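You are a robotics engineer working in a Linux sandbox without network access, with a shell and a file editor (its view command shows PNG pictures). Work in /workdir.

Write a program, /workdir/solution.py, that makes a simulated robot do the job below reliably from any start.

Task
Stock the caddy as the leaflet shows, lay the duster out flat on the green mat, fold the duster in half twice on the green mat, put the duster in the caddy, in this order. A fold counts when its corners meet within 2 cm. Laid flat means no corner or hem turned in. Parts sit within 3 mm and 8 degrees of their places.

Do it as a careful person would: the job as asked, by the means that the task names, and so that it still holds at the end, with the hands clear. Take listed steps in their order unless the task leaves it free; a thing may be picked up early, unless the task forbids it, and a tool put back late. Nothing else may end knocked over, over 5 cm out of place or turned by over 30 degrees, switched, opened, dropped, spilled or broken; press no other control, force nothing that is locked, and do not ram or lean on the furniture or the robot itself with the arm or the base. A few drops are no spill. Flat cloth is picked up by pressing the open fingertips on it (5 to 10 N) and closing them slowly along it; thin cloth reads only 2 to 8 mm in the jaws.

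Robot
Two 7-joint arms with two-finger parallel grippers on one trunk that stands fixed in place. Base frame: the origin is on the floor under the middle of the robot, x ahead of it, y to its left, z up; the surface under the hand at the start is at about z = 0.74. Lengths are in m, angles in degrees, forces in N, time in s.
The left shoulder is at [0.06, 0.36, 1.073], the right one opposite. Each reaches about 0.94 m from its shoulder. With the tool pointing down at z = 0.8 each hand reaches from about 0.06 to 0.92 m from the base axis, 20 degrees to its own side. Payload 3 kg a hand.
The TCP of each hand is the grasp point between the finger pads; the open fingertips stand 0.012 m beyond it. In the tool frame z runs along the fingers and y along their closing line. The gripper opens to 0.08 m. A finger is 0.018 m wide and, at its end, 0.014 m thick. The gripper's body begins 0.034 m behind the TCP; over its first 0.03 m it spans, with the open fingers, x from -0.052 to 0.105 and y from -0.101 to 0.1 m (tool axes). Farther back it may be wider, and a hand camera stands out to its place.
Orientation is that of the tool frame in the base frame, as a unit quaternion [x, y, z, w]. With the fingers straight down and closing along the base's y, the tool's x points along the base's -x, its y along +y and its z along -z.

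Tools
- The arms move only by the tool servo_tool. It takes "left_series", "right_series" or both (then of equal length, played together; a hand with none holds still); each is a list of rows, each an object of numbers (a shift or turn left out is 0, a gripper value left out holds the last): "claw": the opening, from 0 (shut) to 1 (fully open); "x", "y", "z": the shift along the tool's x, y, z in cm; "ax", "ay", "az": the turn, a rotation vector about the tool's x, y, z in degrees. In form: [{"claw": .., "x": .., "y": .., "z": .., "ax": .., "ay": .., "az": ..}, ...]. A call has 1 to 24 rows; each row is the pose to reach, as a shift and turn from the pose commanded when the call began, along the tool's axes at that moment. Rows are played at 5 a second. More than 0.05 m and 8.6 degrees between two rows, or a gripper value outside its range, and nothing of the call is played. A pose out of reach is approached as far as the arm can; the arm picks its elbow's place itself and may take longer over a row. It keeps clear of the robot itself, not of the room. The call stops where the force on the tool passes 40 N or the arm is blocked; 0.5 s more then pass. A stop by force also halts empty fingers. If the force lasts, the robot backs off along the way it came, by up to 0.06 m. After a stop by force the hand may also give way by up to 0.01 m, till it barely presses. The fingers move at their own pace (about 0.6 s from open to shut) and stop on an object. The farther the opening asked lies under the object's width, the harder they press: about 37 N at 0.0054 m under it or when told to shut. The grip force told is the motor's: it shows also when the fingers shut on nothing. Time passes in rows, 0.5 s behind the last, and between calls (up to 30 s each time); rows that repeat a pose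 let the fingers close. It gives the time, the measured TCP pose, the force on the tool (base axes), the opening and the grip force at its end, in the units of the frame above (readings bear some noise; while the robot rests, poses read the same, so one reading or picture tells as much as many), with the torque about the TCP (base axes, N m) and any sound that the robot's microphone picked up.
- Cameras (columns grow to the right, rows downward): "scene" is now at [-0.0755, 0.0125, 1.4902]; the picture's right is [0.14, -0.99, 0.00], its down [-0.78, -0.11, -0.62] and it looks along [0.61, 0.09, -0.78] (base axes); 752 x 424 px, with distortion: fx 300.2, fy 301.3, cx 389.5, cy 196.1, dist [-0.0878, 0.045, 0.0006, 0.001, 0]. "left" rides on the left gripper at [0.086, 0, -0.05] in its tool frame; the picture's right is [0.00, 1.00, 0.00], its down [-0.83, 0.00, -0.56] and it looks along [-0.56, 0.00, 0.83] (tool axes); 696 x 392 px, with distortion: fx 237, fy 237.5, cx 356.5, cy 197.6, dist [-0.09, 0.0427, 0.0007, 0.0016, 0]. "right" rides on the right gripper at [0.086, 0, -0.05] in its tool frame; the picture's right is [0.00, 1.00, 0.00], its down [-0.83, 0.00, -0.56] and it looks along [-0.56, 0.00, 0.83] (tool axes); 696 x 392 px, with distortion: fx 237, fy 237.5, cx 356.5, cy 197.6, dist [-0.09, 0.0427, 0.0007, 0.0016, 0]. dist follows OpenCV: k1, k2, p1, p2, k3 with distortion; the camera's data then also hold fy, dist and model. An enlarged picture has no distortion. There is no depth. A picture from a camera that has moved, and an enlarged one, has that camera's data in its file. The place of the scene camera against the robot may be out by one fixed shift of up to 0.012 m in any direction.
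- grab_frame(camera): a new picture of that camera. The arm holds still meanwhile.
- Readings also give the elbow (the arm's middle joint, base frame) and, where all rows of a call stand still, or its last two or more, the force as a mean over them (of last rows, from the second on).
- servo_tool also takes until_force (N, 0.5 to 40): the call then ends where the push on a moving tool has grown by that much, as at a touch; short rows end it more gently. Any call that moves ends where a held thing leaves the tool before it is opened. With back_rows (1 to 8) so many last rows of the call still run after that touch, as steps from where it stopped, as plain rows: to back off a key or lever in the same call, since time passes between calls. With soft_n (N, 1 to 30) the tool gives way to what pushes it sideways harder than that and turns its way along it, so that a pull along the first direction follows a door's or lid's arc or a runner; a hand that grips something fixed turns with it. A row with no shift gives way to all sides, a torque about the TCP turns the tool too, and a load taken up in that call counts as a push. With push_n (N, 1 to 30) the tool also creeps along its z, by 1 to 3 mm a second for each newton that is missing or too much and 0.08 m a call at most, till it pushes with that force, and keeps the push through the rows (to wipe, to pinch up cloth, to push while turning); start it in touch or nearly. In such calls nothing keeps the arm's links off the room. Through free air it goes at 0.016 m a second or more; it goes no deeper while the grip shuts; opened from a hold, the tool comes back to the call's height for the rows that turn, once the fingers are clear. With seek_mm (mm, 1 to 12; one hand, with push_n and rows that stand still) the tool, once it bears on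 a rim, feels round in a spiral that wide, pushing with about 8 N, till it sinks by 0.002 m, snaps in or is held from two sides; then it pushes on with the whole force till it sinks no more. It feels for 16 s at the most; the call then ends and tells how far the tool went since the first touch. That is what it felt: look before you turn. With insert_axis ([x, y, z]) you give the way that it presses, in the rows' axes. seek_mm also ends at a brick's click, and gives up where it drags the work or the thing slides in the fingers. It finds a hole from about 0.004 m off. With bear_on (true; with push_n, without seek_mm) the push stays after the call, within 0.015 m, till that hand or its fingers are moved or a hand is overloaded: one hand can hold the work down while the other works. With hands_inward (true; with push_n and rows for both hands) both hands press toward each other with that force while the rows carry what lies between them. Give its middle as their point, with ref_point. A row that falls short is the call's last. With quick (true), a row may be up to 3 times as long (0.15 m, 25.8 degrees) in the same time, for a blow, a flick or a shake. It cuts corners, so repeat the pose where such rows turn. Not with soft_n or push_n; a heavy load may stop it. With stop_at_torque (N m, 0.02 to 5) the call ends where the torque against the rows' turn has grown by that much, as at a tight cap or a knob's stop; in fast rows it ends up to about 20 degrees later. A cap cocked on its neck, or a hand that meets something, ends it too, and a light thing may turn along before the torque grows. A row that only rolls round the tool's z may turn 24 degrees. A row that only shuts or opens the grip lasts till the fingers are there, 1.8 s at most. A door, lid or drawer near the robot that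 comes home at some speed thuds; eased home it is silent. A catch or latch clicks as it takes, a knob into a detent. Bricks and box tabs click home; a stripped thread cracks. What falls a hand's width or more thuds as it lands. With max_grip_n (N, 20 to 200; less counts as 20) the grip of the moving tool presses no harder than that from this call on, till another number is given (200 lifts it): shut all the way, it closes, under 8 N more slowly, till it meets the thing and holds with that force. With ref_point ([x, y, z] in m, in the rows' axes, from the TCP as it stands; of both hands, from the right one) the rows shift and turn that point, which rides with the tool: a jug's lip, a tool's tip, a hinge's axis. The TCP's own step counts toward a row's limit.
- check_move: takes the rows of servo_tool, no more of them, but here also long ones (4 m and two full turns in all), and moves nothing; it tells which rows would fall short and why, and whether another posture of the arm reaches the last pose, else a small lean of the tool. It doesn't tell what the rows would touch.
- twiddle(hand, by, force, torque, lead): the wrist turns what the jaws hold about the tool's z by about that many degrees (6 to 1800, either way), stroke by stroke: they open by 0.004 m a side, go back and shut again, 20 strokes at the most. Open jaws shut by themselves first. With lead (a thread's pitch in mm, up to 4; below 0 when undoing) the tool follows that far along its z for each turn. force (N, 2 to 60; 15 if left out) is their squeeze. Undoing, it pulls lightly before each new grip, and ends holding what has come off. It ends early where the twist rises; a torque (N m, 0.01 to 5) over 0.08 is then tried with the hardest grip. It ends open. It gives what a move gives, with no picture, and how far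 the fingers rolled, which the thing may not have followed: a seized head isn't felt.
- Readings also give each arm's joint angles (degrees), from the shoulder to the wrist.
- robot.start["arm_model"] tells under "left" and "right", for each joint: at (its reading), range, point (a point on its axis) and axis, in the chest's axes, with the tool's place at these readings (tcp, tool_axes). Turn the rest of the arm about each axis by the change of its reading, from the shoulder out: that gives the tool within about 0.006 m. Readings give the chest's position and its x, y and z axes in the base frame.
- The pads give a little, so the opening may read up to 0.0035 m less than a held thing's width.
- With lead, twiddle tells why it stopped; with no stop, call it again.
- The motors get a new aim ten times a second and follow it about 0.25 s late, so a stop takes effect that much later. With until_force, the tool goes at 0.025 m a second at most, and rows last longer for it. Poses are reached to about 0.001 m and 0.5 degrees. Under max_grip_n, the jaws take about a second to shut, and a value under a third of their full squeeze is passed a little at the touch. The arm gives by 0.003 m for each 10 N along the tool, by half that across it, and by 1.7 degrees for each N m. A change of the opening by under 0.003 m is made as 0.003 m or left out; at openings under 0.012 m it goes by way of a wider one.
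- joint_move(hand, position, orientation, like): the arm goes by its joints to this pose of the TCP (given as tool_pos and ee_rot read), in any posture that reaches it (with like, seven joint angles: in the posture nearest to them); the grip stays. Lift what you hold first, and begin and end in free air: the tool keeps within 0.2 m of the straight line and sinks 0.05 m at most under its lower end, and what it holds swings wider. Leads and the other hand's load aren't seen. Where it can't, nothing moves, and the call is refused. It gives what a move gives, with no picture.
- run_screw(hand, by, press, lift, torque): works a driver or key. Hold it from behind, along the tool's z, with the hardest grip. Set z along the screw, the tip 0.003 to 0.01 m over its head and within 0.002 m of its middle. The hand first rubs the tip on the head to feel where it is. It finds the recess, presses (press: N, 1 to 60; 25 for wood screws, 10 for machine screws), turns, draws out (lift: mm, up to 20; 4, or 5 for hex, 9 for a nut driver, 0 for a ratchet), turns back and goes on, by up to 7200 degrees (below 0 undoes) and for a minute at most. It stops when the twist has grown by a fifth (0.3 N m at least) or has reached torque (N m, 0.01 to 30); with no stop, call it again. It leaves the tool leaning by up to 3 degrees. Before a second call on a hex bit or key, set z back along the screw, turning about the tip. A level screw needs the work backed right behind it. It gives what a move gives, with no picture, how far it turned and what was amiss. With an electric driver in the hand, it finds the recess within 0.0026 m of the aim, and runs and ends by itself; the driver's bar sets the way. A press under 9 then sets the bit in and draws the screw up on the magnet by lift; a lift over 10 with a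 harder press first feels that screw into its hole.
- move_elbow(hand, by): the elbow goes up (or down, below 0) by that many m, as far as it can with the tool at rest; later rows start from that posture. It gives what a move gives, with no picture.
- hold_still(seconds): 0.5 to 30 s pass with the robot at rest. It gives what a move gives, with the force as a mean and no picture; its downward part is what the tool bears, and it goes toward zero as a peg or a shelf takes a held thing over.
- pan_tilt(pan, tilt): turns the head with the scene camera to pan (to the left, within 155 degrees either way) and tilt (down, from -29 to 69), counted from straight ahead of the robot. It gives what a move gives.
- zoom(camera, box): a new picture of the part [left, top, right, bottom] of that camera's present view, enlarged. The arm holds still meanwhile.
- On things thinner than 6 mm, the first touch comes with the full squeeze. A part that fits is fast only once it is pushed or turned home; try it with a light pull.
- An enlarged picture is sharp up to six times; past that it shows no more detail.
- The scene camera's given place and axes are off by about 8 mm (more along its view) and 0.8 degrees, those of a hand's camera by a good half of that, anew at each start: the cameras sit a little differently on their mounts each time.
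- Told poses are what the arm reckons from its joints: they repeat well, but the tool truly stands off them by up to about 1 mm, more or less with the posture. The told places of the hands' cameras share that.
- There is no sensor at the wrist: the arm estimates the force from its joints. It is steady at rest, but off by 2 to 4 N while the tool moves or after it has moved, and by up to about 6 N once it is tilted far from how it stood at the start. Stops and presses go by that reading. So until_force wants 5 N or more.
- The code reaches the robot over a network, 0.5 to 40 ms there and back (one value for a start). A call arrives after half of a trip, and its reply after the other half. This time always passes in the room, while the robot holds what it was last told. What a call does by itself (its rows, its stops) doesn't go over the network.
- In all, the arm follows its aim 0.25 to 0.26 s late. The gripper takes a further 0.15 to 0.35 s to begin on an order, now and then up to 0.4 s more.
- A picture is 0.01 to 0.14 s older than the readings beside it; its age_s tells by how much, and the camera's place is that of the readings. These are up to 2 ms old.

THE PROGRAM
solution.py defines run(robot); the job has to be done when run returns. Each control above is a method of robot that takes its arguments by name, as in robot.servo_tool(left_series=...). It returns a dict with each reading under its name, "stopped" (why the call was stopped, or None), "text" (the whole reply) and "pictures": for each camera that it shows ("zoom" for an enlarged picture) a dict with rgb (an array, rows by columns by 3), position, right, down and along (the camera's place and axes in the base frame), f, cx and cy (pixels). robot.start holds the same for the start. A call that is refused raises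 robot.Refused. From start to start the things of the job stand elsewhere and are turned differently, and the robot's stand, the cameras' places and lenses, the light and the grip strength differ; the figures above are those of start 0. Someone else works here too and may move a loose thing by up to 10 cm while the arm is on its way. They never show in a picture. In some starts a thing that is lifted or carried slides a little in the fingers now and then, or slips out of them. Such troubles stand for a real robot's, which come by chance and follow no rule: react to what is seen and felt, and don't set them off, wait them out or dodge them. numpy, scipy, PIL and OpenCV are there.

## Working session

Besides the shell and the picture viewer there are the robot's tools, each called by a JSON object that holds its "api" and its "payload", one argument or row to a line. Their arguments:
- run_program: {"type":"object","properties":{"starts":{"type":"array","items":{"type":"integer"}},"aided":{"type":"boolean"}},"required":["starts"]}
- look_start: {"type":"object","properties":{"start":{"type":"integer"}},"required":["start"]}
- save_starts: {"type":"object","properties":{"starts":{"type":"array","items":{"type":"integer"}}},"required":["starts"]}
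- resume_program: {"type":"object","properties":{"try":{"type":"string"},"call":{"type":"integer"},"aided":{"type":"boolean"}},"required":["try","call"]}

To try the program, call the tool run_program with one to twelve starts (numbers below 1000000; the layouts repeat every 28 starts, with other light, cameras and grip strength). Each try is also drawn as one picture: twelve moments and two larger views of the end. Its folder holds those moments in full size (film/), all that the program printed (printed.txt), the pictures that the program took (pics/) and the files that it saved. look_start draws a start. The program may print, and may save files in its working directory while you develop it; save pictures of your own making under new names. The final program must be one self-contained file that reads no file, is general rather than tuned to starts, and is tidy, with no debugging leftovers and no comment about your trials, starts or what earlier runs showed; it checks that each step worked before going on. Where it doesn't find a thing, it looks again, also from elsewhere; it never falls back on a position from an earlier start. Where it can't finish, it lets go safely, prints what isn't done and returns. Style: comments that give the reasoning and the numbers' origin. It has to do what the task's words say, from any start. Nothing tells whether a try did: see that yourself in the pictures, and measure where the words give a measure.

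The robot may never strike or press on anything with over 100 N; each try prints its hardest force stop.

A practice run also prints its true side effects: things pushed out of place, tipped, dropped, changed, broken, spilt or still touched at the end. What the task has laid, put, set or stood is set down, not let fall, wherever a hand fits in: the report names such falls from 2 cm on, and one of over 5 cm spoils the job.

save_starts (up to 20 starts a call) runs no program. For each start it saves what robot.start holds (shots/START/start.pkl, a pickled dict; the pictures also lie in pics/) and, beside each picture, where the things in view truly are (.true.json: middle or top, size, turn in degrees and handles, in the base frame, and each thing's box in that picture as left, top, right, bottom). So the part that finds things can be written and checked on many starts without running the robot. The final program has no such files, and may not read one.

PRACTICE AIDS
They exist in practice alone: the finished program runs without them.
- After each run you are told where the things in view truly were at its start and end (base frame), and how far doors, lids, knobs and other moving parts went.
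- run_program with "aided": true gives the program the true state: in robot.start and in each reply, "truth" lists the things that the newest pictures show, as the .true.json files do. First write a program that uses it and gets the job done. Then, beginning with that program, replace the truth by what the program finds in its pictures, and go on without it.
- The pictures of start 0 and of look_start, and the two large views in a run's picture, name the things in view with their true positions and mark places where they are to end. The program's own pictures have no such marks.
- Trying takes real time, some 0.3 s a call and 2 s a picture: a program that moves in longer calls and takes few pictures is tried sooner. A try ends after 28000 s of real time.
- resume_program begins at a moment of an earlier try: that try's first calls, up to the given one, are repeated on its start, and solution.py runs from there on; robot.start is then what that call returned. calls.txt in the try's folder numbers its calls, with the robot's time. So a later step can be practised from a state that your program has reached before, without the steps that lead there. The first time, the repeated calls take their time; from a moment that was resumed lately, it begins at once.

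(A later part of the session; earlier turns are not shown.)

{"api": "run_program", "payload": {
  "starts": [56,57,58,59,61,63,65,67,70,71,76,79],
  "aided": true
}}

```text
start 56: the program ran to its end; ended at 1385 s after 631 calls; force stops 2, the hardest at 40 N; side effects: none; picture: runs/082_start56/film.png
truly, at the start (base frame, m): graphite tube middle [0.495, 0.454, 0.767], turned -4.0 degrees; brass slide middle [0.368, 0.49, 0.77], turned 4.0 degrees; fret oil bottle middle [0.646, 0.491, 0.777], turned -171.0 degrees; string wax stick middle [0.29, 0.421, 0.774], turned -73.0 degrees; guitar polish bottle middle [0.616, 0.416, 0.785], turned 46.0 degrees; soundhole humidifier middle [0.541, 0.492, 0.777], turned 73.0 degrees; duster middle [0.69, -0.06, 0.756], its own corners [[0.599, -0.012, 0.75], [0.599, -0.071, 0.744], [0.789, -0.057, 0.741], [0.726, 0.032, 0.745]], 31% lying open; green mat top [0.437, 0.017, 0.742], turned 90.0 degrees; caddy top [0.422, 0.323, 0.746], turned 90.0 degrees; pole piece middle [0.547, 0.644, 0.76], turned -90.0 degrees; pickup cover middle [0.417, 0.668, 0.751], turned -90.0 degrees; pole piece middle [0.597, 0.644, 0.76], turned -90.0 degrees; pole piece middle [0.547, 0.677, 0.76], turned -90.0 degrees; caddy middle [0.447, 0.323, 0.755], turned -90.0 degrees; pole piece middle [0.597, 0.677, 0.76], turned -90.0 degrees; pole piece middle [0.547, 0.71, 0.76], turned -90.0 degrees
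truly, at the end (base frame, m): graphite tube middle [0.547, 0.232, 0.773], turned -5.0 degrees; brass slide middle [0.547, 0.264, 0.776], turned -26.0 degrees; fret oil bottle middle [0.548, 0.364, 0.783], turned -125.0 degrees; string wax stick middle [0.547, 0.33, 0.78], turned -13.0 degrees; guitar polish bottle middle [0.547, 0.405, 0.791], turned 46.0 degrees; soundhole humidifier middle [0.547, 0.299, 0.783], turned -90.0 degrees; duster middle [0.409, 0.324, 0.75], its own corners [[0.466, 0.254, 0.753], [0.472, 0.256, 0.747], [0.465, 0.267, 0.751], [0.455, 0.278, 0.747]], 28% lying open; green mat top [0.437, 0.017, 0.742], turned 90.0 degrees; caddy top [0.422, 0.323, 0.746], turned 90.0 degrees; black coil middle [0.389, 0.968, 0.746], turned -90.0 degrees; small pickup ring middle [0.487, -0.85, 0.757], turned 0.0 degrees; bar magnet middle [0.524, 0.936, 0.758], turned -90.0 degrees; parts board middle [0.567, -0.85, 0.749], turned -90.0 degrees; maple spacer middle [0.579, 0.818, 0.758], turned -90.0 degrees; base plate middle [0.589, 0.936, 0.762], turned -90.0 degrees; pole piece middle [0.547, 0.743, 0.76], turned -90.0 degrees
Not done: the duster isn't folded and put away, because time cap.

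start 57: the program ran to its end; ended at 1621 s after 743 calls; force stops 4, the hardest at 40 N; side effects: none; picture: runs/082_start57/film.png
truly, at the start (base frame, m): graphite tube middle [0.34, 0.468, 0.767], turned 81.0 degrees; brass slide middle [0.287, 0.4, 0.77], turned -102.0 degrees; fret oil bottle middle [0.529, 0.477, 0.777], turned -50.0 degrees; string wax stick middle [0.43, 0.481, 0.774], turned 30.0 degrees; guitar polish bottle middle [0.617, 0.39, 0.785], turned 44.0 degrees; soundhole humidifier middle [0.582, 0.494, 0.777], turned -107.0 degrees; duster middle [0.75, -0.026, 0.756], its own corners [[0.706, 0.028, 0.741], [0.672, -0.032, 0.746], [0.851, -0.085, 0.741], [0.789, 0.06, 0.743]], 31% lying open; green mat top [0.437, 0.017, 0.742], turned 90.0 degrees; caddy top [0.422, 0.323, 0.746], turned 90.0 degrees; caddy middle [0.447, 0.323, 0.755], turned -90.0 degrees; leaflet middle [0.786, 0.305, 0.873], turned -88.0 degrees; pole piece middle [0.547, 0.644, 0.76], turned -90.0 degrees; burnt valve middle [0.585, -0.322, 0.829], turned -90.0 degrees; thumb nut middle [0.585, -0.36, 0.886], turned -90.0 degrees; pole piece middle [0.597, 0.644, 0.76], turned -90.0 degrees; retainer bar middle [0.585, -0.36, 0.874], turned -90.0 degrees
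truly, at the end (base frame, m): graphite tube middle [0.547, 0.232, 0.773], turned 142.0 degrees; brass slide middle [0.547, 0.265, 0.776], turned -69.0 degrees; fret oil bottle middle [0.547, 0.363, 0.783], turned 56.0 degrees; string wax stick middle [0.547, 0.33, 0.78], turned 16.0 degrees; guitar polish bottle middle [0.547, 0.405, 0.791], turned 58.0 degrees; soundhole humidifier middle [0.546, 0.298, 0.783], turned 90.0 degrees; duster middle [0.406, 0.319, 0.757], its own corners [[0.382, 0.285, 0.747], [0.368, 0.271, 0.746], [0.351, 0.244, 0.747], [0.378, 0.296, 0.749]], 24% lying open; green mat top [0.437, 0.017, 0.742], turned 90.0 degrees; caddy top [0.422, 0.323, 0.746], turned 90.0 degrees; cream coil middle [0.445, 0.968, 0.746], turned -90.0 degrees; small pickup ring middle [0.487, -0.85, 0.757], turned 0.0 degrees; bar magnet middle [0.524, 0.936, 0.758], turned -90.0 degrees; maple spacer middle [0.579, 0.818, 0.758], turned -90.0 degrees; parts board middle [0.567, -0.85, 0.749], turned -90.0 degrees; base plate middle [0.589, 0.936, 0.762], turned -90.0 degrees; pickup parts board middle [0.567, 0.818, 0.747], turned -90.0 degrees

start 58: the program ran to its end; ended at 1188 s after 513 calls; force stops 1, the hardest at 40 N; side effects: none; picture: runs/082_start58/film.png
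truly, at the start (base frame, m): graphite tube middle [0.292, 0.54, 0.767], turned -44.0 degrees; brass slide middle [0.341, 0.575, 0.77], turned 46.0 degrees; fret oil bottle middle [0.555, 0.57, 0.777], turned -100.0 degrees; string wax stick middle [0.615, 0.42, 0.774], turned 86.0 degrees; guitar polish bottle middle [0.491, 0.599, 0.785], turned -91.0 degrees; soundhole humidifier middle [0.656, 0.535, 0.777], turned -101.0 degrees; duster middle [0.748, 0.074, 0.76], its own corners [[0.673, 0.127, 0.741], [0.677, 0.07, 0.744], [0.845, 0.007, 0.741], [0.813, 0.14, 0.743]], 29% lying open; green mat top [0.437, 0.117, 0.742], turned 90.0 degrees; caddy top [0.422, 0.423, 0.746], turned 90.0 degrees; caddy middle [0.447, 0.423, 0.755], turned -90.0 degrees; pole piece middle [0.547, 0.744, 0.76], turned -90.0 degrees; pickup cover middle [0.417, 0.768, 0.751], turned -90.0 degrees; burnt valve middle [0.585, -0.222, 0.829], turned -90.0 degrees; thumb nut middle [0.585, -0.26, 0.886], turned -90.0 degrees; pole piece middle [0.597, 0.744, 0.76], turned -90.0 degrees; pole piece middle [0.547, 0.777, 0.76], turned -90.0 degrees
truly, at the end (base frame, m): graphite tube middle [0.547, 0.332, 0.773], turned 1.0 degrees; brass slide middle [0.547, 0.364, 0.776], turned 61.0 degrees; fret oil bottle middle [0.546, 0.463, 0.783], turned 80.0 degrees; string wax stick middle [0.547, 0.431, 0.78], turned 176.0 degrees; guitar polish bottle middle [0.547, 0.505, 0.791], turned -109.0 degrees; soundhole humidifier middle [0.546, 0.399, 0.783], turned -1.0 degrees; duster middle [0.431, 0.084, 0.744], its own corners [[0.522, -0.072, 0.745], [0.292, 0.003, 0.759], [0.334, 0.238, 0.743], [0.578, 0.168, 0.749]], 95% lying open; green mat top [0.437, 0.117, 0.742], turned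 90.0 degrees; caddy top [0.422, 0.423, 0.746], turned 90.0 degrees; pickup cover middle [0.417, 0.768, 0.751], turned -90.0 degrees; pole piece middle [0.547, 0.843, 0.76], turned -90.0 degrees; small pickup ring middle [0.487, -0.75, 0.757], turned 0.0 degrees; pole piece middle [0.547, 0.81, 0.76], turned -90.0 degrees; maple spacer middle [0.579, 0.918, 0.758], turned -90.0 degrees; pole piece middle [0.547, 0.777, 0.76], turned -90.0 degrees; pickup parts board middle [0.567, 0.918, 0.747], turned -90.0 degrees
Not done: the duster isn't folded and put away, because time cap.

start 59: the program ran to its end; ended at 742 s after 408 calls; force stops 0; side effects: none; picture: runs/082_start59/film.png
truly, at the start (base frame, m): graphite tube middle [0.574, 0.565, 0.767], turned 92.0 degrees; brass slide middle [0.293, 0.61, 0.77], turned -137.0 degrees; fret oil bottle middle [0.657, 0.544, 0.777], turned 169.0 degrees; string wax stick middle [0.637, 0.613, 0.774], turned -113.0 degrees; guitar polish bottle middle [0.628, 0.479, 0.785], turned -66.0 degrees; soundhole humidifier middle [0.491, 0.576, 0.777], turned 9.0 degrees; duster middle [0.708, 0.076, 0.754], its own corners [[0.655, 0.1, 0.741], [0.63, 0.028, 0.741], [0.818, 0.054, 0.741], [0.767, 0.169, 0.743]], 32% lying open; green mat top [0.437, 0.117, 0.742], turned 90.0 degrees; caddy top [0.422, 0.423, 0.746], turned 90.0 degrees; caddy middle [0.447, 0.423, 0.755], turned -90.0 degrees; pole piece middle [0.547, 0.744, 0.76], turned -90.0 degrees; pole piece middle [0.597, 0.744, 0.76], turned -90.0 degrees; pickup cover middle [0.417, 0.768, 0.751], turned -90.0 degrees; pole piece middle [0.547, 0.777, 0.76], turned -90.0 degrees; leaflet middle [0.791, 0.41, 0.873], turned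 -90.0 degrees; pole piece middle [0.597, 0.777, 0.76], turned -90.0 degrees
truly, at the end (base frame, m): graphite tube middle [0.541, 0.334, 0.773], turned 126.0 degrees; brass slide middle [0.54, 0.365, 0.776], turned 179.0 degrees; fret oil bottle middle [0.539, 0.465, 0.783], turned 132.0 degrees; string wax stick middle [0.539, 0.432, 0.78], turned -32.0 degrees; guitar polish bottle middle [0.538, 0.506, 0.791], turned -59.0 degrees; soundhole humidifier middle [0.539, 0.4, 0.783], turned 1.0 degrees; duster middle [0.708, 0.076, 0.754], its own corners [[0.656, 0.099, 0.741], [0.629, 0.028, 0.741], [0.818, 0.054, 0.741], [0.767, 0.169, 0.743]], 32% lying open; green mat top [0.437, 0.117, 0.742], turned 90.0 degrees; caddy top [0.414, 0.422, 0.746], turned 91.0 degrees; pickup cover middle [0.417, 0.768, 0.751], turned -90.0 degrees; small pickup ring middle [0.487, -0.75, 0.757], turned 0.0 degrees; maple spacer middle [0.579, 0.918, 0.758], turned -90.0 degrees; pickup parts board middle [0.567, 0.918, 0.747], turned -90.0 degrees; maple spacer middle [0.613, 0.918, 0.758], turned -90.0 degrees; base plate middle [0.589, 1.036, 0.762], turned -90.0 degrees; parts board middle [0.567, -0.75, 0.749], turned -90.0 degrees

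start 61: the program crashed; ended at 127 s after 73 calls; force stops 1, the hardest at 48 N; side effects: care wax is still touched; picture: runs/082_start61/film.png
truly, at the start (base frame, m): graphite tube middle [0.637, 0.48, 0.767], turned -71.0 degrees; brass slide middle [0.49, 0.474, 0.77], turned -140.0 degrees; fret oil bottle middle [0.626, 0.355, 0.777], turned 111.0 degrees; string wax stick middle [0.275, 0.37, 0.774], turned 50.0 degrees; guitar polish bottle middle [0.411, 0.468, 0.785], turned -171.0 degrees; soundhole humidifier middle [0.637, 0.427, 0.777], turned -179.0 degrees; duster middle [0.684, -0.017, 0.754], its own corners [[0.626, 0.032, 0.741], [0.588, -0.039, 0.751], [0.789, -0.014, 0.741], [0.694, 0.076, 0.743]], 34% lying open; green mat top [0.437, 0.017, 0.742], turned 90.0 degrees; caddy top [0.422, 0.323, 0.746], turned 90.0 degrees; pickup cover middle [0.417, 0.668, 0.751], turned -90.0 degrees; black coil middle [0.389, 0.968, 0.746], turned -90.0 degrees; pole piece middle [0.547, 0.743, 0.76], turned -90.0 degrees; pole piece middle [0.547, 0.71, 0.76], turned -90.0 degrees; pole piece middle [0.547, 0.677, 0.76], turned -90.0 degrees; burnt valve middle [0.585, -0.322, 0.829], turned -90.0 degrees; pole piece middle [0.547, 0.644, 0.76], turned -90.0 degrees
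truly, at the end (base frame, m): graphite tube middle [0.637, 0.48, 0.767], turned -71.0 degrees; fret oil bottle middle [0.547, 0.364, 0.783], turned 175.0 degrees; string wax stick middle [0.275, 0.37, 0.774], turned 50.0 degrees; guitar polish bottle middle [0.548, 0.405, 0.791], turned 173.0 degrees; soundhole humidifier middle [0.637, 0.427, 0.777], turned -179.0 degrees; duster middle [0.684, -0.017, 0.754], its own corners [[0.626, 0.032, 0.741], [0.588, -0.039, 0.751], [0.789, -0.014, 0.741], [0.694, 0.076, 0.743]], 34% lying open; green mat top [0.437, 0.017, 0.742], turned 90.0 degrees; caddy top [0.422, 0.323, 0.746], turned 90.0 degrees; caddy middle [0.447, 0.323, 0.755], turned -90.0 degrees; small pickup ring middle [0.487, -0.85, 0.757], turned 0.0 degrees; pickup cover middle [0.417, 0.668, 0.751], turned -90.0 degrees; parts board middle [0.567, -0.85, 0.749], turned -90.0 degrees; pole piece middle [0.547, 0.644, 0.76], turned -90.0 degrees; pole piece middle [0.547, 0.677, 0.76], turned -90.0 degrees; scrap tray middle [0.487, -0.635, 0.756], turned -90.0 degrees; pole piece middle [0.547, 0.71, 0.76], turned -90.0 degrees
Traceback (most recent call last):
  File "solution.py", line 2475, in run
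    _run(robot)
    ~~~~^^^^^^^
  File "solution.py", line 2230, in run
    stocking.run()
    ~~~~~~~~~~~~^^
  File "solution.py", line 2454, in srun
    _srun(self); log("STOCKED t %.0f" % self.rig.last["t"])
    ~~~~~^^^^^^
  File "solution.py", line 1133, in run
    done = self.take(placed) and self.insert(part) and self.check_seat(part)
           ~~~~~~~~~^^^^^^^^
  File "solution.py", line 1295, in take
    return self.grasp(placed, (placed.point(placed.part.grip), R), 2 * girth(placed.part))
           ~~~~~~~~~~^^^^^^^^^^^^^^^^^^^^^^^^^^^^^^^^^^^^^^^^^^^^^^^^^^^^^^^^^^^^^^^^^^^^^
  File "solution.py", line 2387, in g
    r = f(self, *a, **k); extra = ""
  File "solution.py", line 1281, in grasp
    self.duds += [placed] * (placed.score < self.PLAIN and not placed.upright())
                 ~~~~~~~~~^~~~~~~~~~~~~~~~~~~~~~~~~~~~~~~~~~~~~~~~~~~~~~~~~~~~~~
TypeError: can't multiply sequence by non-int of type 'numpy.bool'

start 63: the program ran to its end; ended at 1110 s after 485 calls; force stops 0; side effects: none; picture: runs/082_start63/film.png
truly, at the start (base frame, m): graphite tube middle [0.415, 0.452, 0.767], turned 87.0 degrees; brass slide middle [0.343, 0.461, 0.77], turned 114.0 degrees; fret oil bottle middle [0.488, 0.495, 0.777], turned -86.0 degrees; string wax stick middle [0.54, 0.474, 0.774], turned 119.0 degrees; guitar polish bottle middle [0.399, 0.494, 0.785], turned -89.0 degrees; soundhole humidifier middle [0.616, 0.476, 0.777], turned -87.0 degrees; duster middle [0.778, -0.019, 0.756], its own corners [[0.716, 0.052, 0.743], [0.693, -0.016, 0.745], [0.875, -0.044, 0.741], [0.8, 0.076, 0.742]], 33% lying open; green mat top [0.487, 0.017, 0.742], turned 90.0 degrees; caddy top [0.472, 0.323, 0.746], turned 90.0 degrees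; burnt valve middle [0.635, -0.322, 0.829], turned -90.0 degrees; caddy middle [0.497, 0.323, 0.755], turned -90.0 degrees; thumb nut middle [0.635, -0.36, 0.886], turned -90.0 degrees; retainer bar middle [0.635, -0.36, 0.874], turned -90.0 degrees; burnt valve middle [0.635, -0.398, 0.829], turned -90.0 degrees; amplifier chassis middle [0.67, -0.36, 0.815], turned -90.0 degrees; pickup cover middle [0.467, 0.668, 0.751], turned -90.0 degrees
truly, at the end (base frame, m): graphite tube middle [0.595, 0.232, 0.773], turned 58.0 degrees; brass slide middle [0.596, 0.265, 0.776], turned -22.0 degrees; fret oil bottle middle [0.596, 0.363, 0.783], turned -11.0 degrees; string wax stick middle [0.596, 0.33, 0.78], turned -121.0 degrees; guitar polish bottle middle [0.597, 0.404, 0.791], turned -104.0 degrees; soundhole humidifier middle [0.596, 0.299, 0.783], turned 90.0 degrees; duster middle [0.481, 0.01, 0.745], its own corners [[0.626, 0.108, 0.743], [0.582, -0.116, 0.752], [0.345, -0.092, 0.75], [0.376, 0.151, 0.743]], 90% lying open; green mat top [0.487, 0.017, 0.742], turned 90.0 degrees; caddy top [0.471, 0.323, 0.746], turned 90.0 degrees; cream coil middle [0.495, 0.968, 0.746], turned -90.0 degrees; small pickup ring middle [0.537, -0.85, 0.757], turned 0.0 degrees; bar magnet middle [0.574, 0.936, 0.758], turned -90.0 degrees; pickup cover middle [0.467, 0.668, 0.751], turned -90.0 degrees; parts board middle [0.617, -0.85, 0.749], turned -90.0 degrees; maple spacer middle [0.629, 0.818, 0.758], turned -90.0 degrees; base plate middle [0.639, 0.936, 0.762], turned -90.0 degrees
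Not done: the duster isn't folded and put away, because time cap.

start 65: the program ran to its end; ended at 650 s after 364 calls; force stops 0; side effects: none; picture: runs/082_start65/film.png
truly, at the start (base frame, m): graphite tube middle [0.325, 0.473, 0.767], turned -47.0 degrees; brass slide middle [0.285, 0.327, 0.77], turned 140.0 degrees; fret oil bottle middle [0.392, 0.514, 0.777], turned -164.0 degrees; string wax stick middle [0.55, 0.465, 0.774], turned -121.0 degrees; guitar polish bottle middle [0.604, 0.499, 0.785], turned -97.0 degrees; soundhole humidifier middle [0.627, 0.339, 0.777], turned -127.0 degrees; duster middle [0.694, 0.009, 0.755], its own corners [[0.612, 0.079, 0.755], [0.611, 0.016, 0.746], [0.778, -0.025, 0.741], [0.695, 0.1, 0.749]], 33% lying open; green mat top [0.437, 0.017, 0.742], turned 90.0 degrees; caddy top [0.422, 0.323, 0.746], turned 90.0 degrees; caddy middle [0.447, 0.323, 0.755], turned -90.0 degrees; pickup cover middle [0.417, 0.668, 0.751], turned -90.0 degrees; pole piece middle [0.547, 0.644, 0.76], turned -90.0 degrees; burnt valve middle [0.585, -0.322, 0.829], turned -90.0 degrees; thumb nut middle [0.585, -0.36, 0.886], turned -90.0 degrees; pole piece middle [0.547, 0.677, 0.76], turned -90.0 degrees; retainer bar middle [0.585, -0.36, 0.874], turned -90.0 degrees
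truly, at the end (base frame, m): graphite tube middle [0.547, 0.233, 0.773], turned -52.0 degrees; brass slide middle [0.547, 0.264, 0.776], turned 178.0 degrees; fret oil bottle middle [0.547, 0.363, 0.783], turned -149.0 degrees; string wax stick middle [0.547, 0.331, 0.78], turned 61.0 degrees; guitar polish bottle middle [0.547, 0.404, 0.791], turned -82.0 degrees; soundhole humidifier middle [0.548, 0.299, 0.783], turned -90.0 degrees; duster middle [0.694, 0.009, 0.755], its own corners [[0.612, 0.079, 0.755], [0.611, 0.016, 0.746], [0.778, -0.025, 0.741], [0.695, 0.1, 0.749]], 33% lying open; green mat top [0.437, 0.017, 0.742], turned 90.0 degrees; caddy top [0.422, 0.323, 0.746], turned 90.0 degrees; small pickup ring middle [0.487, -0.85, 0.757], turned 0.0 degrees; bar magnet middle [0.524, 0.936, 0.758], turned -90.0 degrees; maple spacer middle [0.579, 0.818, 0.758], turned -90.0 degrees; parts board middle [0.567, -0.85, 0.749], turned -90.0 degrees; base plate middle [0.589, 0.936, 0.762], turned -90.0 degrees; pickup parts board middle [0.567, 0.818, 0.747], turned -90.0 degrees; pickup cover middle [0.417, 0.668, 0.751], turned -90.0 degrees

start 67: the program crashed; ended at 112 s after 56 calls; force stops 0; side effects: none; picture: runs/082_start67/film.png
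truly, at the start (base frame, m): graphite tube middle [0.457, 0.592, 0.767], turned 80.0 degrees; brass slide middle [0.348, 0.562, 0.77], turned -138.0 degrees; fret oil bottle middle [0.286, 0.496, 0.777], turned 31.0 degrees; string wax stick middle [0.522, 0.576, 0.774], turned 78.0 degrees; guitar polish bottle middle [0.612, 0.502, 0.785], turned 2.0 degrees; soundhole humidifier middle [0.592, 0.591, 0.777], turned 84.0 degrees; duster middle [0.734, 0.07, 0.756], its own corners [[0.685, 0.096, 0.741], [0.635, 0.05, 0.753], [0.829, 0.048, 0.743], [0.755, 0.165, 0.742]], 34% lying open; green mat top [0.437, 0.117, 0.742], turned 90.0 degrees; caddy top [0.422, 0.423, 0.746], turned 90.0 degrees; thumb nut middle [0.585, -0.26, 0.886], turned -90.0 degrees; burnt valve middle [0.585, -0.222, 0.829], turned -90.0 degrees; retainer bar middle [0.585, -0.26, 0.874], turned -90.0 degrees; burnt valve middle [0.585, -0.298, 0.829], turned -90.0 degrees; pickup cover middle [0.417, 0.768, 0.751], turned -90.0 degrees
truly, at the end (base frame, m): brass slide middle [0.348, 0.562, 0.77], turned -138.0 degrees; fret oil bottle middle [0.286, 0.496, 0.777], turned 31.0 degrees; guitar polish bottle middle [0.547, 0.505, 0.791], turned 2.0 degrees; duster middle [0.734, 0.07, 0.756], its own corners [[0.685, 0.096, 0.741], [0.635, 0.05, 0.753], [0.829, 0.048, 0.743], [0.755, 0.165, 0.742]], 34% lying open; green mat top [0.437, 0.117, 0.742], turned 90.0 degrees; caddy top [0.422, 0.423, 0.746], turned 90.0 degrees; caddy middle [0.447, 0.423, 0.755], turned -90.0 degrees; pickup cover middle [0.417, 0.768, 0.751], turned -90.0 degrees; small pickup ring middle [0.487, -0.75, 0.757], turned 0.0 degrees; parts board middle [0.567, -0.75, 0.749], turned -90.0 degrees
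Traceback (most recent call last):
  File "solution.py", line 2475, in run
    _run(robot)
    ~~~~^^^^^^^
  File "solution.py", line 2230, in run
    stocking.run()
    ~~~~~~~~~~~~^^
  File "solution.py", line 2454, in srun
    _srun(self); log("STOCKED t %.0f" % self.rig.last["t"])
    ~~~~~^^^^^^
  File "solution.py", line 1126, in run
    self.duds += [expected] * (expected.score < self.PLAIN and not expected.upright())
                 ~~~~~~~~~~~^~~~~~~~~~~~~~~~~~~~~~~~~~~~~~~~~~~~~~~~~~~~~~~~~~~~~~~~~~
TypeError: can't multiply sequence by non-int of type 'numpy.bool'

start 70: the program ran to its end; ended at 670 s after 341 calls; force stops 0; side effects: none; picture: runs/082_start70/film.png
truly, at the start (base frame, m): graphite tube middle [0.659, 0.592, 0.767], turned -173.0 degrees; brass slide middle [0.457, 0.623, 0.77], turned -165.0 degrees; fret oil bottle middle [0.52, 0.617, 0.777], turned 9.0 degrees; string wax stick middle [0.66, 0.635, 0.774], turned -116.0 degrees; guitar polish bottle middle [0.664, 0.446, 0.785], turned -166.0 degrees; soundhole humidifier middle [0.707, 0.603, 0.777], turned 29.0 degrees; duster middle [0.775, 0.093, 0.754], its own corners [[0.725, 0.155, 0.741], [0.673, 0.105, 0.752], [0.881, 0.059, 0.741], [0.804, 0.184, 0.742]], 36% lying open; green mat top [0.487, 0.167, 0.742], turned 90.0 degrees; caddy top [0.472, 0.473, 0.746], turned 90.0 degrees; caddy middle [0.497, 0.473, 0.755], turned -90.0 degrees; thumb nut middle [0.635, -0.21, 0.886], turned -90.0 degrees; burnt valve middle [0.635, -0.172, 0.829], turned -90.0 degrees; retainer bar middle [0.635, -0.21, 0.874], turned -90.0 degrees; pole piece middle [0.597, 0.794, 0.76], turned -90.0 degrees; pickup cover middle [0.467, 0.818, 0.751],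 turned -90.0 degrees; leaflet middle [0.841, 0.46, 0.873], turned -90.0 degrees
truly, at the end (base frame, m): graphite tube middle [0.596, 0.382, 0.773], turned -68.0 degrees; brass slide middle [0.596, 0.414, 0.776], turned 165.0 degrees; fret oil bottle middle [0.596, 0.513, 0.783], turned -96.0 degrees; string wax stick middle [0.597, 0.48, 0.78], turned -117.0 degrees; guitar polish bottle middle [0.596, 0.555, 0.791], turned -150.0 degrees; soundhole humidifier middle [0.597, 0.449, 0.783], turned 90.0 degrees; duster middle [0.458, 0.494, 0.754], its own corners [[0.518, 0.45, 0.747], [0.522, 0.445, 0.747], [0.52, 0.431, 0.756], [0.506, 0.427, 0.747]], 23% lying open; green mat top [0.487, 0.167, 0.742], turned 90.0 degrees; caddy top [0.472, 0.473, 0.746], turned 90.0 degrees; pickup cover middle [0.467, 0.818, 0.751], turned -90.0 degrees; pole piece middle [0.597, 0.893, 0.76], turned -90.0 degrees; pole piece middle [0.597, 0.86, 0.76], turned -90.0 degrees; pole piece middle [0.597, 0.827, 0.76], turned -90.0 degrees; pole piece middle [0.597, 0.794, 0.76], turned -90.0 degrees; small pickup ring middle [0.537, -0.7, 0.757], turned 0.0 degrees; maple spacer middle [0.629, 0.968, 0.758], turned -90.0 degrees

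start 71: the program ran to its end; ended at 1078 s after 517 calls; force stops 1, the hardest at 40 N; side effects: none; picture: runs/082_start71/film.png
truly, at the start (base frame, m): graphite tube middle [0.339, 0.555, 0.767], turned -62.0 degrees; brass slide middle [0.554, 0.638, 0.77], turned 101.0 degrees; fret oil bottle middle [0.416, 0.612, 0.777], turned -14.0 degrees; string wax stick middle [0.702, 0.551, 0.774], turned 74.0 degrees; guitar polish bottle middle [0.604, 0.636, 0.785], turned 71.0 degrees; soundhole humidifier middle [0.681, 0.452, 0.777], turned 178.0 degrees; duster middle [0.795, 0.123, 0.756], its own corners [[0.753, 0.192, 0.741], [0.712, 0.139, 0.75], [0.892, 0.085, 0.741], [0.846, 0.201, 0.744]], 30% lying open; green mat top [0.487, 0.167, 0.742], turned 90.0 degrees; caddy top [0.472, 0.473, 0.746], turned 90.0 degrees; caddy middle [0.497, 0.473, 0.755], turned -90.0 degrees; thumb nut middle [0.635, -0.21, 0.886], turned -90.0 degrees; burnt valve middle [0.635, -0.172, 0.829], turned -90.0 degrees; retainer bar middle [0.635, -0.21, 0.874], turned -90.0 degrees; pickup cover middle [0.467, 0.818, 0.751], turned -90.0 degrees; burnt valve middle [0.635, -0.248, 0.829], turned -90.0 degrees; pole piece middle [0.597, 0.794, 0.76], turned -90.0 degrees
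truly, at the end (base frame, m): graphite tube middle [0.597, 0.383, 0.773], turned -92.0 degrees; brass slide middle [0.597, 0.414, 0.776], turned 123.0 degrees; fret oil bottle middle [0.597, 0.514, 0.783], turned 81.0 degrees; string wax stick middle [0.597, 0.481, 0.78], turned 134.0 degrees; guitar polish bottle middle [0.597, 0.555, 0.791], turned 71.0 degrees; soundhole humidifier middle [0.597, 0.448, 0.783], turned -90.0 degrees; duster middle [0.459, 0.483, 0.752], its own corners [[0.502, 0.405, 0.747], [0.52, 0.43, 0.752], [0.517, 0.414, 0.747], [0.514, 0.43, 0.747]], 26% lying open; green mat top [0.487, 0.167, 0.742], turned 90.0 degrees; caddy top [0.472, 0.473, 0.746], turned 90.0 degrees; pickup cover middle [0.467, 0.818, 0.751], turned -90.0 degrees; pole piece middle [0.597, 0.893, 0.76], turned -90.0 degrees; pole piece middle [0.597, 0.86, 0.76], turned -90.0 degrees; pole piece middle [0.597, 0.827, 0.76], turned -90.0 degrees; black coil middle [0.439, 1.118, 0.746], turned -90.0 degrees; pole piece middle [0.597, 0.794, 0.76], turned -90.0 degrees; small pickup ring middle [0.537, -0.7, 0.757], turned 0.0 degrees

start 76: the program ran to its end; ended at 717 s after 358 calls; force stops 2, the hardest at 40 N; side effects: none; picture: runs/082_start76/film.png
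truly, at the start (base frame, m): graphite tube middle [0.635, 0.532, 0.767], turned 176.0 degrees; brass slide middle [0.371, 0.584, 0.77], turned 89.0 degrees; fret oil bottle middle [0.437, 0.58, 0.777], turned -27.0 degrees; string wax stick middle [0.308, 0.571, 0.774], turned 111.0 degrees; guitar polish bottle middle [0.531, 0.57, 0.785], turned 85.0 degrees; soundhole humidifier middle [0.644, 0.583, 0.777], turned 3.0 degrees; duster middle [0.72, 0.078, 0.755], its own corners [[0.651, 0.129, 0.744], [0.623, 0.054, 0.747], [0.816, 0.08, 0.742], [0.71, 0.166, 0.743]], 33% lying open; green mat top [0.437, 0.117, 0.742], turned 90.0 degrees; caddy top [0.422, 0.423, 0.746], turned 90.0 degrees; caddy middle [0.447, 0.423, 0.755], turned -90.0 degrees; thumb nut middle [0.585, -0.26, 0.886], turned -90.0 degrees; burnt valve middle [0.585, -0.222, 0.829], turned -90.0 degrees; retainer bar middle [0.585, -0.26, 0.874], turned -90.0 degrees; pole piece middle [0.547, 0.744, 0.76], turned -90.0 degrees; pickup cover middle [0.417, 0.768, 0.751], turned -90.0 degrees; burnt valve middle [0.585, -0.298, 0.829], turned -90.0 degrees
truly, at the end (base frame, m): graphite tube middle [0.544, 0.332, 0.773], turned -79.0 degrees; brass slide middle [0.544, 0.364, 0.776], turned 57.0 degrees; fret oil bottle middle [0.545, 0.463, 0.783], turned -162.0 degrees; string wax stick middle [0.545, 0.431, 0.78], turned 82.0 degrees; guitar polish bottle middle [0.545, 0.505, 0.791], turned 85.0 degrees; soundhole humidifier middle [0.545, 0.398, 0.783], turned 89.0 degrees; duster middle [0.406, 0.447, 0.751], its own corners [[0.349, 0.384, 0.747], [0.358, 0.371, 0.758], [0.353, 0.394, 0.747], [0.348, 0.397, 0.747]], 26% lying open; green mat top [0.437, 0.117, 0.742], turned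 90.0 degrees; caddy top [0.42, 0.424, 0.746], turned 90.0 degrees; pickup cover middle [0.417, 0.768, 0.751], turned -90.0 degrees; small pickup ring middle [0.487, -0.75, 0.757], turned 0.0 degrees; maple spacer middle [0.579, 0.918, 0.758], turned -90.0 degrees; pickup parts board middle [0.567, 0.918, 0.747], turned -90.0 degrees; pole piece middle [0.547, 0.744, 0.76], turned -90.0 degrees; maple spacer middle [0.613, 0.918, 0.758], turned -90.0 degrees; parts board middle [0.567, -0.75, 0.749], turned -90.0 degrees

start 79: the program ran to its end; ended at 1166 s after 521 calls; force stops 3, the hardest at 40 N; side effects: none; picture: runs/082_start79/film.png
truly, at the start (base frame, m): graphite tube middle [0.289, 0.598, 0.767], turned -177.0 degrees; brass slide middle [0.329, 0.693, 0.77], turned 158.0 degrees; fret oil bottle middle [0.489, 0.727, 0.777], turned 28.0 degrees; string wax stick middle [0.622, 0.563, 0.774], turned -96.0 degrees; guitar polish bottle middle [0.629, 0.677, 0.785], turned -176.0 degrees; soundhole humidifier middle [0.606, 0.618, 0.777], turned -70.0 degrees; duster middle [0.696, 0.164, 0.755], its own corners [[0.643, 0.24, 0.741], [0.604, 0.177, 0.747], [0.795, 0.106, 0.741], [0.738, 0.237, 0.742]], 29% lying open; green mat top [0.437, 0.217, 0.742], turned 90.0 degrees; caddy top [0.422, 0.523, 0.746], turned 90.0 degrees; thumb nut middle [0.585, -0.16, 0.886], turned -90.0 degrees; retainer bar middle [0.585, -0.16, 0.874], turned -90.0 degrees; burnt valve middle [0.585, -0.122, 0.829], turned -90.0 degrees; caddy middle [0.447, 0.523, 0.755], turned -90.0 degrees; burnt valve middle [0.585, -0.198, 0.829], turned -90.0 degrees; amplifier chassis middle [0.62, -0.16, 0.815], turned -90.0 degrees
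truly, at the end (base frame, m): graphite tube middle [0.547, 0.432, 0.773], turned 167.0 degrees; brass slide middle [0.547, 0.464, 0.776], turned 146.0 degrees; fret oil bottle middle [0.547, 0.563, 0.783], turned 28.0 degrees; string wax stick middle [0.547, 0.53, 0.78], turned -6.0 degrees; guitar polish bottle middle [0.547, 0.605, 0.791], turned -176.0 degrees; soundhole humidifier middle [0.547, 0.499, 0.783], turned 0.0 degrees; duster middle [0.42, 0.181, 0.746], its own corners [[0.543, 0.307, 0.754], [0.374, 0.275, 0.743], [0.302, 0.057, 0.748], [0.515, 0.066, 0.747]], 75% lying open; green mat top [0.437, 0.217, 0.742], turned 90.0 degrees; caddy top [0.422, 0.523, 0.746], turned 90.0 degrees; pickup cover middle [0.417, 0.868, 0.751], turned -90.0 degrees; pole piece middle [0.547, 0.844, 0.76], turned -90.0 degrees; pole piece middle [0.597, 0.844, 0.76], turned -90.0 degrees; pickup parts board middle [0.567, 1.018, 0.747], turned -90.0 degrees; maple spacer middle [0.579, 1.018, 0.758], turned -90.0 degrees; maple spacer middle [0.613, 1.018, 0.758], turned -90.0 degrees; small pickup ring middle [0.487, -0.65, 0.757], turned 0.0 degrees
Not done: the duster isn't folded and put away, because time cap.
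```

```bash
cd /workdir; python3 dev/seq.py 082; for n in 56 57 58 63 70 71 76 79; do echo == $n; grep "RESULT\|FOLD\|FLAT\|STOCK\|no reach" runs/082_start$n/log.txt | cut -c1-170; done
```

```text
082_start56 33 Kx 33 Kx 34 Kx 35 K* 44 Tx 44 K 43 T* 44 pe 39 S 41 Sx 41 T 48 pe 40 S 78 H 96 sm 101 sm 101 102 ir 104 103 FLAT 933
082_start57 32 K* 39 T* 53 pe 46 Sx 43 S 74 S 101 sm 102 102 H 102 sm 103 ir 104 FLAT 520
082_start58 30 K 41 T 46 pe 46 S 74 S 86 sm 85 H 79 H 97 sm 102 102 S 83 H 98 sm 100 sm 100 -- 921
082_start63 34 K* 43 T 58 S 83 H 83 H 78 S* 82 H 91 sm 93 Hx 92 Sx 89 H 94 sm 94 -- 837
082_start70 38 K 72 T 62 S 101 sm 101 ir 102 FLAT 228
082_start71 30 K 38 T 48 pe 43 S 93 sm 94 H 98 sm 101 sm 101 102 102 ir 102 102 FLAT 498
082_start76 34 K 55 T 50 pe 48 S 103 ir 104 FLAT 294
082_start79 30 K* 36 K* 47 K 53 Tx 51 T 58 S 100 sm 101 102 H 101 sm 102 102 H 102 sm 103 104 S 96 sm 96 S 78 H 79 -- 899
== 56
STOCKED t 215
FLAT 541
FOLD1 566 [-0.9878  0.1555]
FOLD2 585 [0.1481 0.989 ]
RESULT fold2 gap 19 (13) (0,0,z6) (-7,0,z8) (-2,-2,z8) (6,2,z22) area 0.269 [129, 129, 132, 130] [3, 2, 4, 1]
RESULT   pat gap 10 (8) (0,0,z5) (-7,0,z7) (-5,-4,z7) (0,-3,z13) area 0.268 [129, 129, 131, 129] [3, 1, 4, 1]
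RESULT stow gap 25 (24) (0,0,z12) (-5,18,z15) (-11,0,z7) (-9,-5,z23) area 0.278 [132, 131, 134, 130] [6, 2, 3, 0]
RESULT   pat gap 27 (27) (0,0,z7) (-10,-10,z11) (-17,-21,z7) (-11,-23,z13) area 0.291 [138, 139, 134, 132] [11, 3, 8, 1]
RESULT NOT NEAT (0.125, 0.007) area 0.291 [138. 139. 134. 132.]
== 57
STOCKED t 221
FLAT 370
FOLD1 401 [-0.9859  0.1675]
FOLD2 415 [0.1758 0.9844]
RESULT fold2 gap 194 (194) (0,0,z8) (-2,5,z6) (12,3,z21) (-25,193,z3) area 0.362 [148, 216, 130, 153] [21, 2, 4, 4]
RESULT   pat gap 198 (198) (0,0,z7) (-2,4,z6) (13,-1,z9) (-25,193,z3) area 0.356 [147, 215, 136, 143] [20, 3, 4, 0]
RESULT NOT NEAT (0.125,) area 0.356 [147. 215. 136. 143.]
FLAT 654
FOLD1 681 [0.9983 0.0582]
FOLD2 695 [-0.061   0.9981]
RESULT fold2 gap 11 (10) (0,0,z8) (-2,0,z10) (-3,-5,z9) (4,1,z13) area 0.266 [128, 134, 128, 127] [2, 7, 1, 2]
RESULT   pat gap 8 (8) (0,0,z4) (-1,0,z6) (-3,-6,z7) (1,-8,z6) area 0.268 [131, 133, 128, 128] [2, 8, 0, 1]
RESULT stow gap 29 (29) (0,0,z13) (-3,-3,z13) (-7,-18,z6) (-15,-25,z11) area 0.234 [114, 126, 129, 121] [8, 7, 3, 12]
RESULT   pat gap 58 (58) (0,0,z9) (3,-11,z7) (-11,-24,z6) (-29,-50,z7) area 0.257 [133, 131, 121, 129] [8, 11, 3, 10]
== 58
STOCKED t 229
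== 63
STOCKED t 238
== 70
STOCKED t 226
FLAT 257
FOLD1 284 [-0.9988 -0.0491]
FOLD2 298 [-0.0436  0.999 ]
RESULT fold2 gap 17 (12) (0,0,z3) (0,12,z4) (-2,4,z3) (0,9,z17) area 0.265 [131, 129, 127, 127] [1, 4, 1, 1]
RESULT   pat gap 12 (12) (0,0,z3) (0,12,z4) (-2,4,z3) (-1,8,z9) area 0.264 [131, 129, 127, 127] [1, 4, 0, 1]
RESULT stow gap 26 (26) (0,0,z7) (-13,22,z7) (-17,17,z7) (-15,4,z17) area 0.247 [135, 125, 128, 111] [5, 8, 7, 3]
RESULT   pat gap 25 (25) (0,0,z7) (-12,22,z7) (-16,17,z7) (-14,3,z16) area 0.250 [135, 126, 129, 112] [5, 9, 8, 3]
== 71
STOCKED t 336
FLAT 428
FOLD1 455 [-0.9782 -0.2077]
FOLD2 475 [-0.1974  0.9803]
RESULT fold2 gap 29 (21) (0,0,z3) (-2,9,z3) (2,6,z5) (-4,20,z24) area 0.269 [137, 131, 126, 126] [2, 10, 1, 0]
RESULT   pat gap 20 (19) (0,0,z3) (-3,9,z3) (-3,6,z3) (-5,18,z10) area 0.269 [138, 130, 126, 126] [2, 10, 1, 1]
RESULT stow gap 33 (32) (0,0,z7) (-9,26,z6) (-13,10,z7) (-16,28,z15) area 0.273 [141, 139, 128, 120] [5, 17, 2, 2]
RESULT   pat gap 31 (30) (0,0,z7) (-11,25,z7) (-14,9,z7) (-17,25,z12) area 0.277 [143, 139, 128, 123] [6, 16, 2, 2]
== 76
STOCKED t 226
FLAT 274
FOLD1 300 [ 0.9867 -0.1624]
FOLD2 314 [0.1566 0.9877]
RESULT fold2 gap 17 (14) (0,0,z3) (-2,0,z4) (0,-14,z3) (2,-10,z17) area 0.268 [127, 131, 129, 131] [4, 3, 0, 1]
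RESULT   pat gap 16 (13) (0,0,z3) (-2,0,z4) (0,-13,z3) (0,-12,z14) area 0.267 [128, 131, 129, 131] [4, 3, 1, 1]
RESULT stow gap 30 (26) (0,0,z7) (-4,3,z7) (-3,-9,z7) (4,-22,z21) area 0.272 [129, 128, 130, 135] [7, 5, 1, 0]
RESULT   pat gap 29 (27) (0,0,z7) (-4,3,z7) (-4,-9,z7) (4,-23,z18) area 0.272 [129, 128, 130, 135] [7, 5, 0, 1]
== 79
STOCKED t 218
        no reach
```

```bash
cd /workdir; for n in 61 67; do echo == $n; tail -12 runs/082_start$n/log.txt | cut -c1-260; done; for n in 59 65; do echo == $n; grep "DROPPED\|stand_up\|STOCK\|False" runs/082_start$n/log.txt | grep -v "best_place\|approach" | cut -c1-100; done; for n in 70 76; do echo == $n; awk '/^FOLD2/{f=1} f' runs/082_start$n/log.txt | cut -c1-230; done
```

```text
== 61
        in hand score 0.67 moved [-0.6  1.8  0.1] turned 0.2
 106.8 measure fret oil bottle -> True foot-hole [ 3.3  3.3 19.2] tilt 0.6 grip 9.5 err [ 3.5  6.  20.1] tilt 6
   call 61 servo_tool | stopped in row 2 (left hand): the force on the tool passed its limit at 48 N (the readings are from after the stop); the commanded pose is now the mea [('left', [115.0, 349.0, 111.0], [2.0, -0.0, 2.0])]
   call 62 servo_tool | stopped in row 1 (left hand): the force on the tool changed by as much as was asked; the commanded pose now lies on the row's line, as far along as th [('left', [114.0, 349.0, 109.0], [1.0, 1.0, 2.0])]
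   call 63 servo_tool | the left tool went since the first touch: [-0.001, -0.0018, -0.0229] stopped in row 2 (left hand): it sank and bears again, or is held from two sides; [('left', [114.0, 347.0, 86.0], [-0.0, 1.0, 1.0])]
        SEEK the left tool went since the first touch: [-0.001, -0.0018, -0.0229] stopped in row 2 (left hand): it sank and bears again, or is held from two sides; the commanded pose is now the measured one stopped in row 2 (left hand): it sank and bears again
 117.7 insert fret oil bottle -> True 
 117.7 check_seat fret oil bottle -> True 
 121.4 best_place string wax stick -> [-161.  355.    0.] score 0.86 up True err [1.8 0.1 0.2] tilt 0 
 121.4 approach string wax stick -> [-161.  355.    0.] score 0.86 up True err [1.8 0.1 0.2] tilt 0 
   call 72 servo_tool | left hand out of reach, approached as far as the arm can: row 3 (row 3: the arm would meet the robot's body; short by 0.004 m and 0.0 degrees) [('left', [-160.0, 355.0, 81.0], [2.0, 1.0, 0.0])]
real 230
== 67
  76.2 measure guitar polish bottle -> True foot-hole [ 0.1 -0.6  7.2] tilt 0.1 grip 0.2 err [0.5 3.2 1.2] tilt 0
   call 41 servo_tool | stopped in row 13 (left hand): the force on the tool changed by as much as was asked; the commanded pose now lies on the row's line, as far along as t [('left', [113.0, 387.0, 70.0], [1.0, -2.0, 3.0])]
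  84.0 insert guitar polish bottle -> True 
  84.0 check_seat guitar polish bottle -> True 
  91.7 best_place fret oil bottle -> None 
  91.7 best_place fret oil bottle -> [-152.  379.   13.] score 0.31 up False err [-38.2 -11.4 -24. ] tilt 0 
 103.0 best_place fret oil bottle -> None 
 103.0 best_place fret oil bottle -> [-147.  381.   -0.] score 0.72 up True err [ 2.4  2.3 -0.1] tilt 0 
 111.9 best_place fret oil bottle -> None 
 111.9 best_place fret oil bottle -> None 
 111.9 approach fret oil bottle -> None 
real 244
== 59
VARIANT 2 cloth=False, scap=1100, drop=["fret","humidifier","tube","wax"]
DROPPED fret oil bottle [152. 372. 121.]
 105.9 insert fret oil bottle -> False 
 147.6 grasp fret oil bottle -> False 
 147.6 pick_up fret oil bottle -> False 
 147.6 stand_up fret oil bottle -> False 
 193.5 grasp fret oil bottle -> False 
 193.5 pick_up fret oil bottle -> False 
 193.5 stand_up fret oil bottle -> False 
 243.3 stand_up fret oil bottle -> False 
 314.8 stand_up fret oil bottle -> True 
 346.1 stand_up fret oil bottle -> True 
 390.8 grasp string wax stick -> False 
DROPPED soundhole humidifier [ 11. 399. 140.]
 461.5 insert soundhole humidifier -> False 
 519.0 stand_up soundhole humidifier -> True 
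DROPPED graphite tube [141. 405. 180.]
 601.2 insert graphite tube -> False 
 651.3 stand_up graphite tube -> True 
 681.1 stand_up graphite tube -> True 
 700.1 measure graphite tube -> False foot-hole [ 0.3 -0.5  6.6] tilt 0.3 grip -0.3 err [-0.7  0.7  
STOCKED t 708
== 65
VARIANT 7 cloth=False, scap=1100, drop=["guitar","humidifier","tube","slide"]
DROPPED guitar polish bottle [151. 449. 140.]
  83.6 insert guitar polish bottle -> False 
 146.5 stand_up guitar polish bottle -> True 
DROPPED soundhole humidifier [152. 300. 141.]
 255.5 insert soundhole humidifier -> False 
 303.6 stand_up soundhole humidifier -> True 
 333.4 stand_up soundhole humidifier -> True 
DROPPED brass slide [ 47. 266. 120.]
 384.5 insert brass slide -> False 
 444.8 stand_up brass slide -> True 
DROPPED graphite tube [-62. 392. 121.]
 494.8 insert graphite tube -> False 
 544.2 stand_up graphite tube -> True 
 567.1 stand_up graphite tube -> True 
 594.9 stand_up graphite tube -> True 
 610.2 measure graphite tube -> False foot-hole [-0.3 -0.4  7.4] tilt 0.2 grip -0.1 err [0.  2.7 0.4
STOCKED t 618
== 70
FOLD2 298 [-0.0436  0.999 ]
RESULT fold2 gap 17 (12) (0,0,z3) (0,12,z4) (-2,4,z3) (0,9,z17) area 0.265 [131, 129, 127, 127] [1, 4, 1, 1]
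 597.9 call 310 LOOK area 0.264 mid [ 33. -70.] sides [131. 129. 127. 127.] short [1. 4. 0. 1.] real 1055
        truth open 0.26 top 0.019 [[95, -120, 4], [98, -127, 3], [97, -123, 9], [96, -132, 3]] gaps [7, 6, 7, 12, 5, 10]
RESULT   pat gap 12 (12) (0,0,z3) (0,12,z4) (-2,4,z3) (-1,8,z9) area 0.264 [131, 129, 127, 127] [1, 4, 0, 1]
        put_away
        plan fold [(0, [-0.0, 1.0], 1.8, 0.0), (1, [0.0, -1.0], 1.8, 1.8), (2, [-0.0, 1.0], 9.5, 3.0)]
        pinch left True w 4.5 z 16.2 F [ 3. -1.  4.] open 42
 626.3 call 319 take True [('left', [31.0, -40.0], 'slide', 4.5)]
        let go  [('left', 4.5, [-27.0, 357.0, 29.0])]
 645.0 call 328 LOOK area 0.247 mid [-27. 320.] sides [135. 125. 128. 111.] short [5. 8. 7. 3.] real 1182
        truth open 0.23 top 0.038 [[31, 282, 7], [35, 277, 7], [33, 264, 17], [18, 259, 7]] gaps [6, 20, 16, 26, 24, 18]
RESULT stow gap 26 (26) (0,0,z7) (-13,22,z7) (-17,17,z7) (-15,4,z17) area 0.247 [135, 125, 128, 111] [5, 8, 7, 3]
 664.0 call 339 LOOK area 0.250 mid [-27. 322.] sides [135. 126. 129. 112.] short [5. 9. 8. 3.] real 1212
        truth open 0.23 top 0.038 [[31, 282, 7], [35, 277, 7], [33, 263, 16], [19, 259, 7]] gaps [6, 21, 16, 25, 24, 17]
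RESULT   pat gap 25 (25) (0,0,z7) (-12,22,z7) (-16,17,z7) (-14,3,z16) area 0.250 [135, 126, 129, 112] [5, 9, 8, 3]
real 1217
== 76
FOLD2 314 [0.1566 0.9877]
RESULT fold2 gap 17 (14) (0,0,z3) (-2,0,z4) (0,-14,z3) (2,-10,z17) area 0.268 [127, 131, 129, 131] [4, 3, 0, 1]
 651.8 call 326 LOOK area 0.267 mid [ 14. -68.] sides [128. 131. 129. 131.] short [4. 3. 1. 1.] real 1162
        truth open 0.26 top 0.017 [[-56, -120, 3], [-55, -119, 14], [-54, -107, 3], [-57, -107, 4]] gaps [11, 13, 16, 13, 15, 3]
RESULT   pat gap 16 (13) (0,0,z3) (-2,0,z4) (0,-13,z3) (0,-12,z14) area 0.267 [128, 131, 129, 131] [4, 3, 1, 1]
        put_away
        plan fold [(0, [-0.0, 1.0], 1.8, 0.1), (1, [0.0, -1.0], 1.9, 1.7), (2, [-1.0, -0.0], 10.2, 4.0)]
        pinch left True w 5.0 z 16.4 F [2. 0. 4.] open 42
 670.2 call 335 take True [('left', [18.0, -37.0], 'slide', 5.0)]
        let go  [('left', 4.8, [-31.0, 357.0, 28.0])]
 690.2 call 345 LOOK area 0.272 mid [-28. 324.] sides [129. 128. 130. 135.] short [7. 5. 1. 0.] real 1271
        truth open 0.26 top 0.028 [[-88, 266, 7], [-80, 255, 21], [-85, 276, 7], [-90, 279, 7]] gaps [20, 10, 26, 13, 30, 5]
RESULT stow gap 30 (26) (0,0,z7) (-4,3,z7) (-3,-9,z7) (4,-22,z21) area 0.272 [129, 128, 130, 135] [7, 5, 1, 0]
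 709.2 call 356 LOOK area 0.272 mid [-29. 324.] sides [129. 128. 130. 135.] short [7. 5. 0. 1.] real 1316
        truth open 0.26 top 0.028 [[-89, 266, 7], [-80, 254, 18], [-85, 276, 7], [-90, 279, 7]] gaps [19, 10, 25, 13, 29, 5]
RESULT   pat gap 29 (27) (0,0,z7) (-4,3,z7) (-4,-9,z7) (4,-23,z18) area 0.272 [129, 128, 130, 135] [7, 5, 0, 1]
real 1322
```

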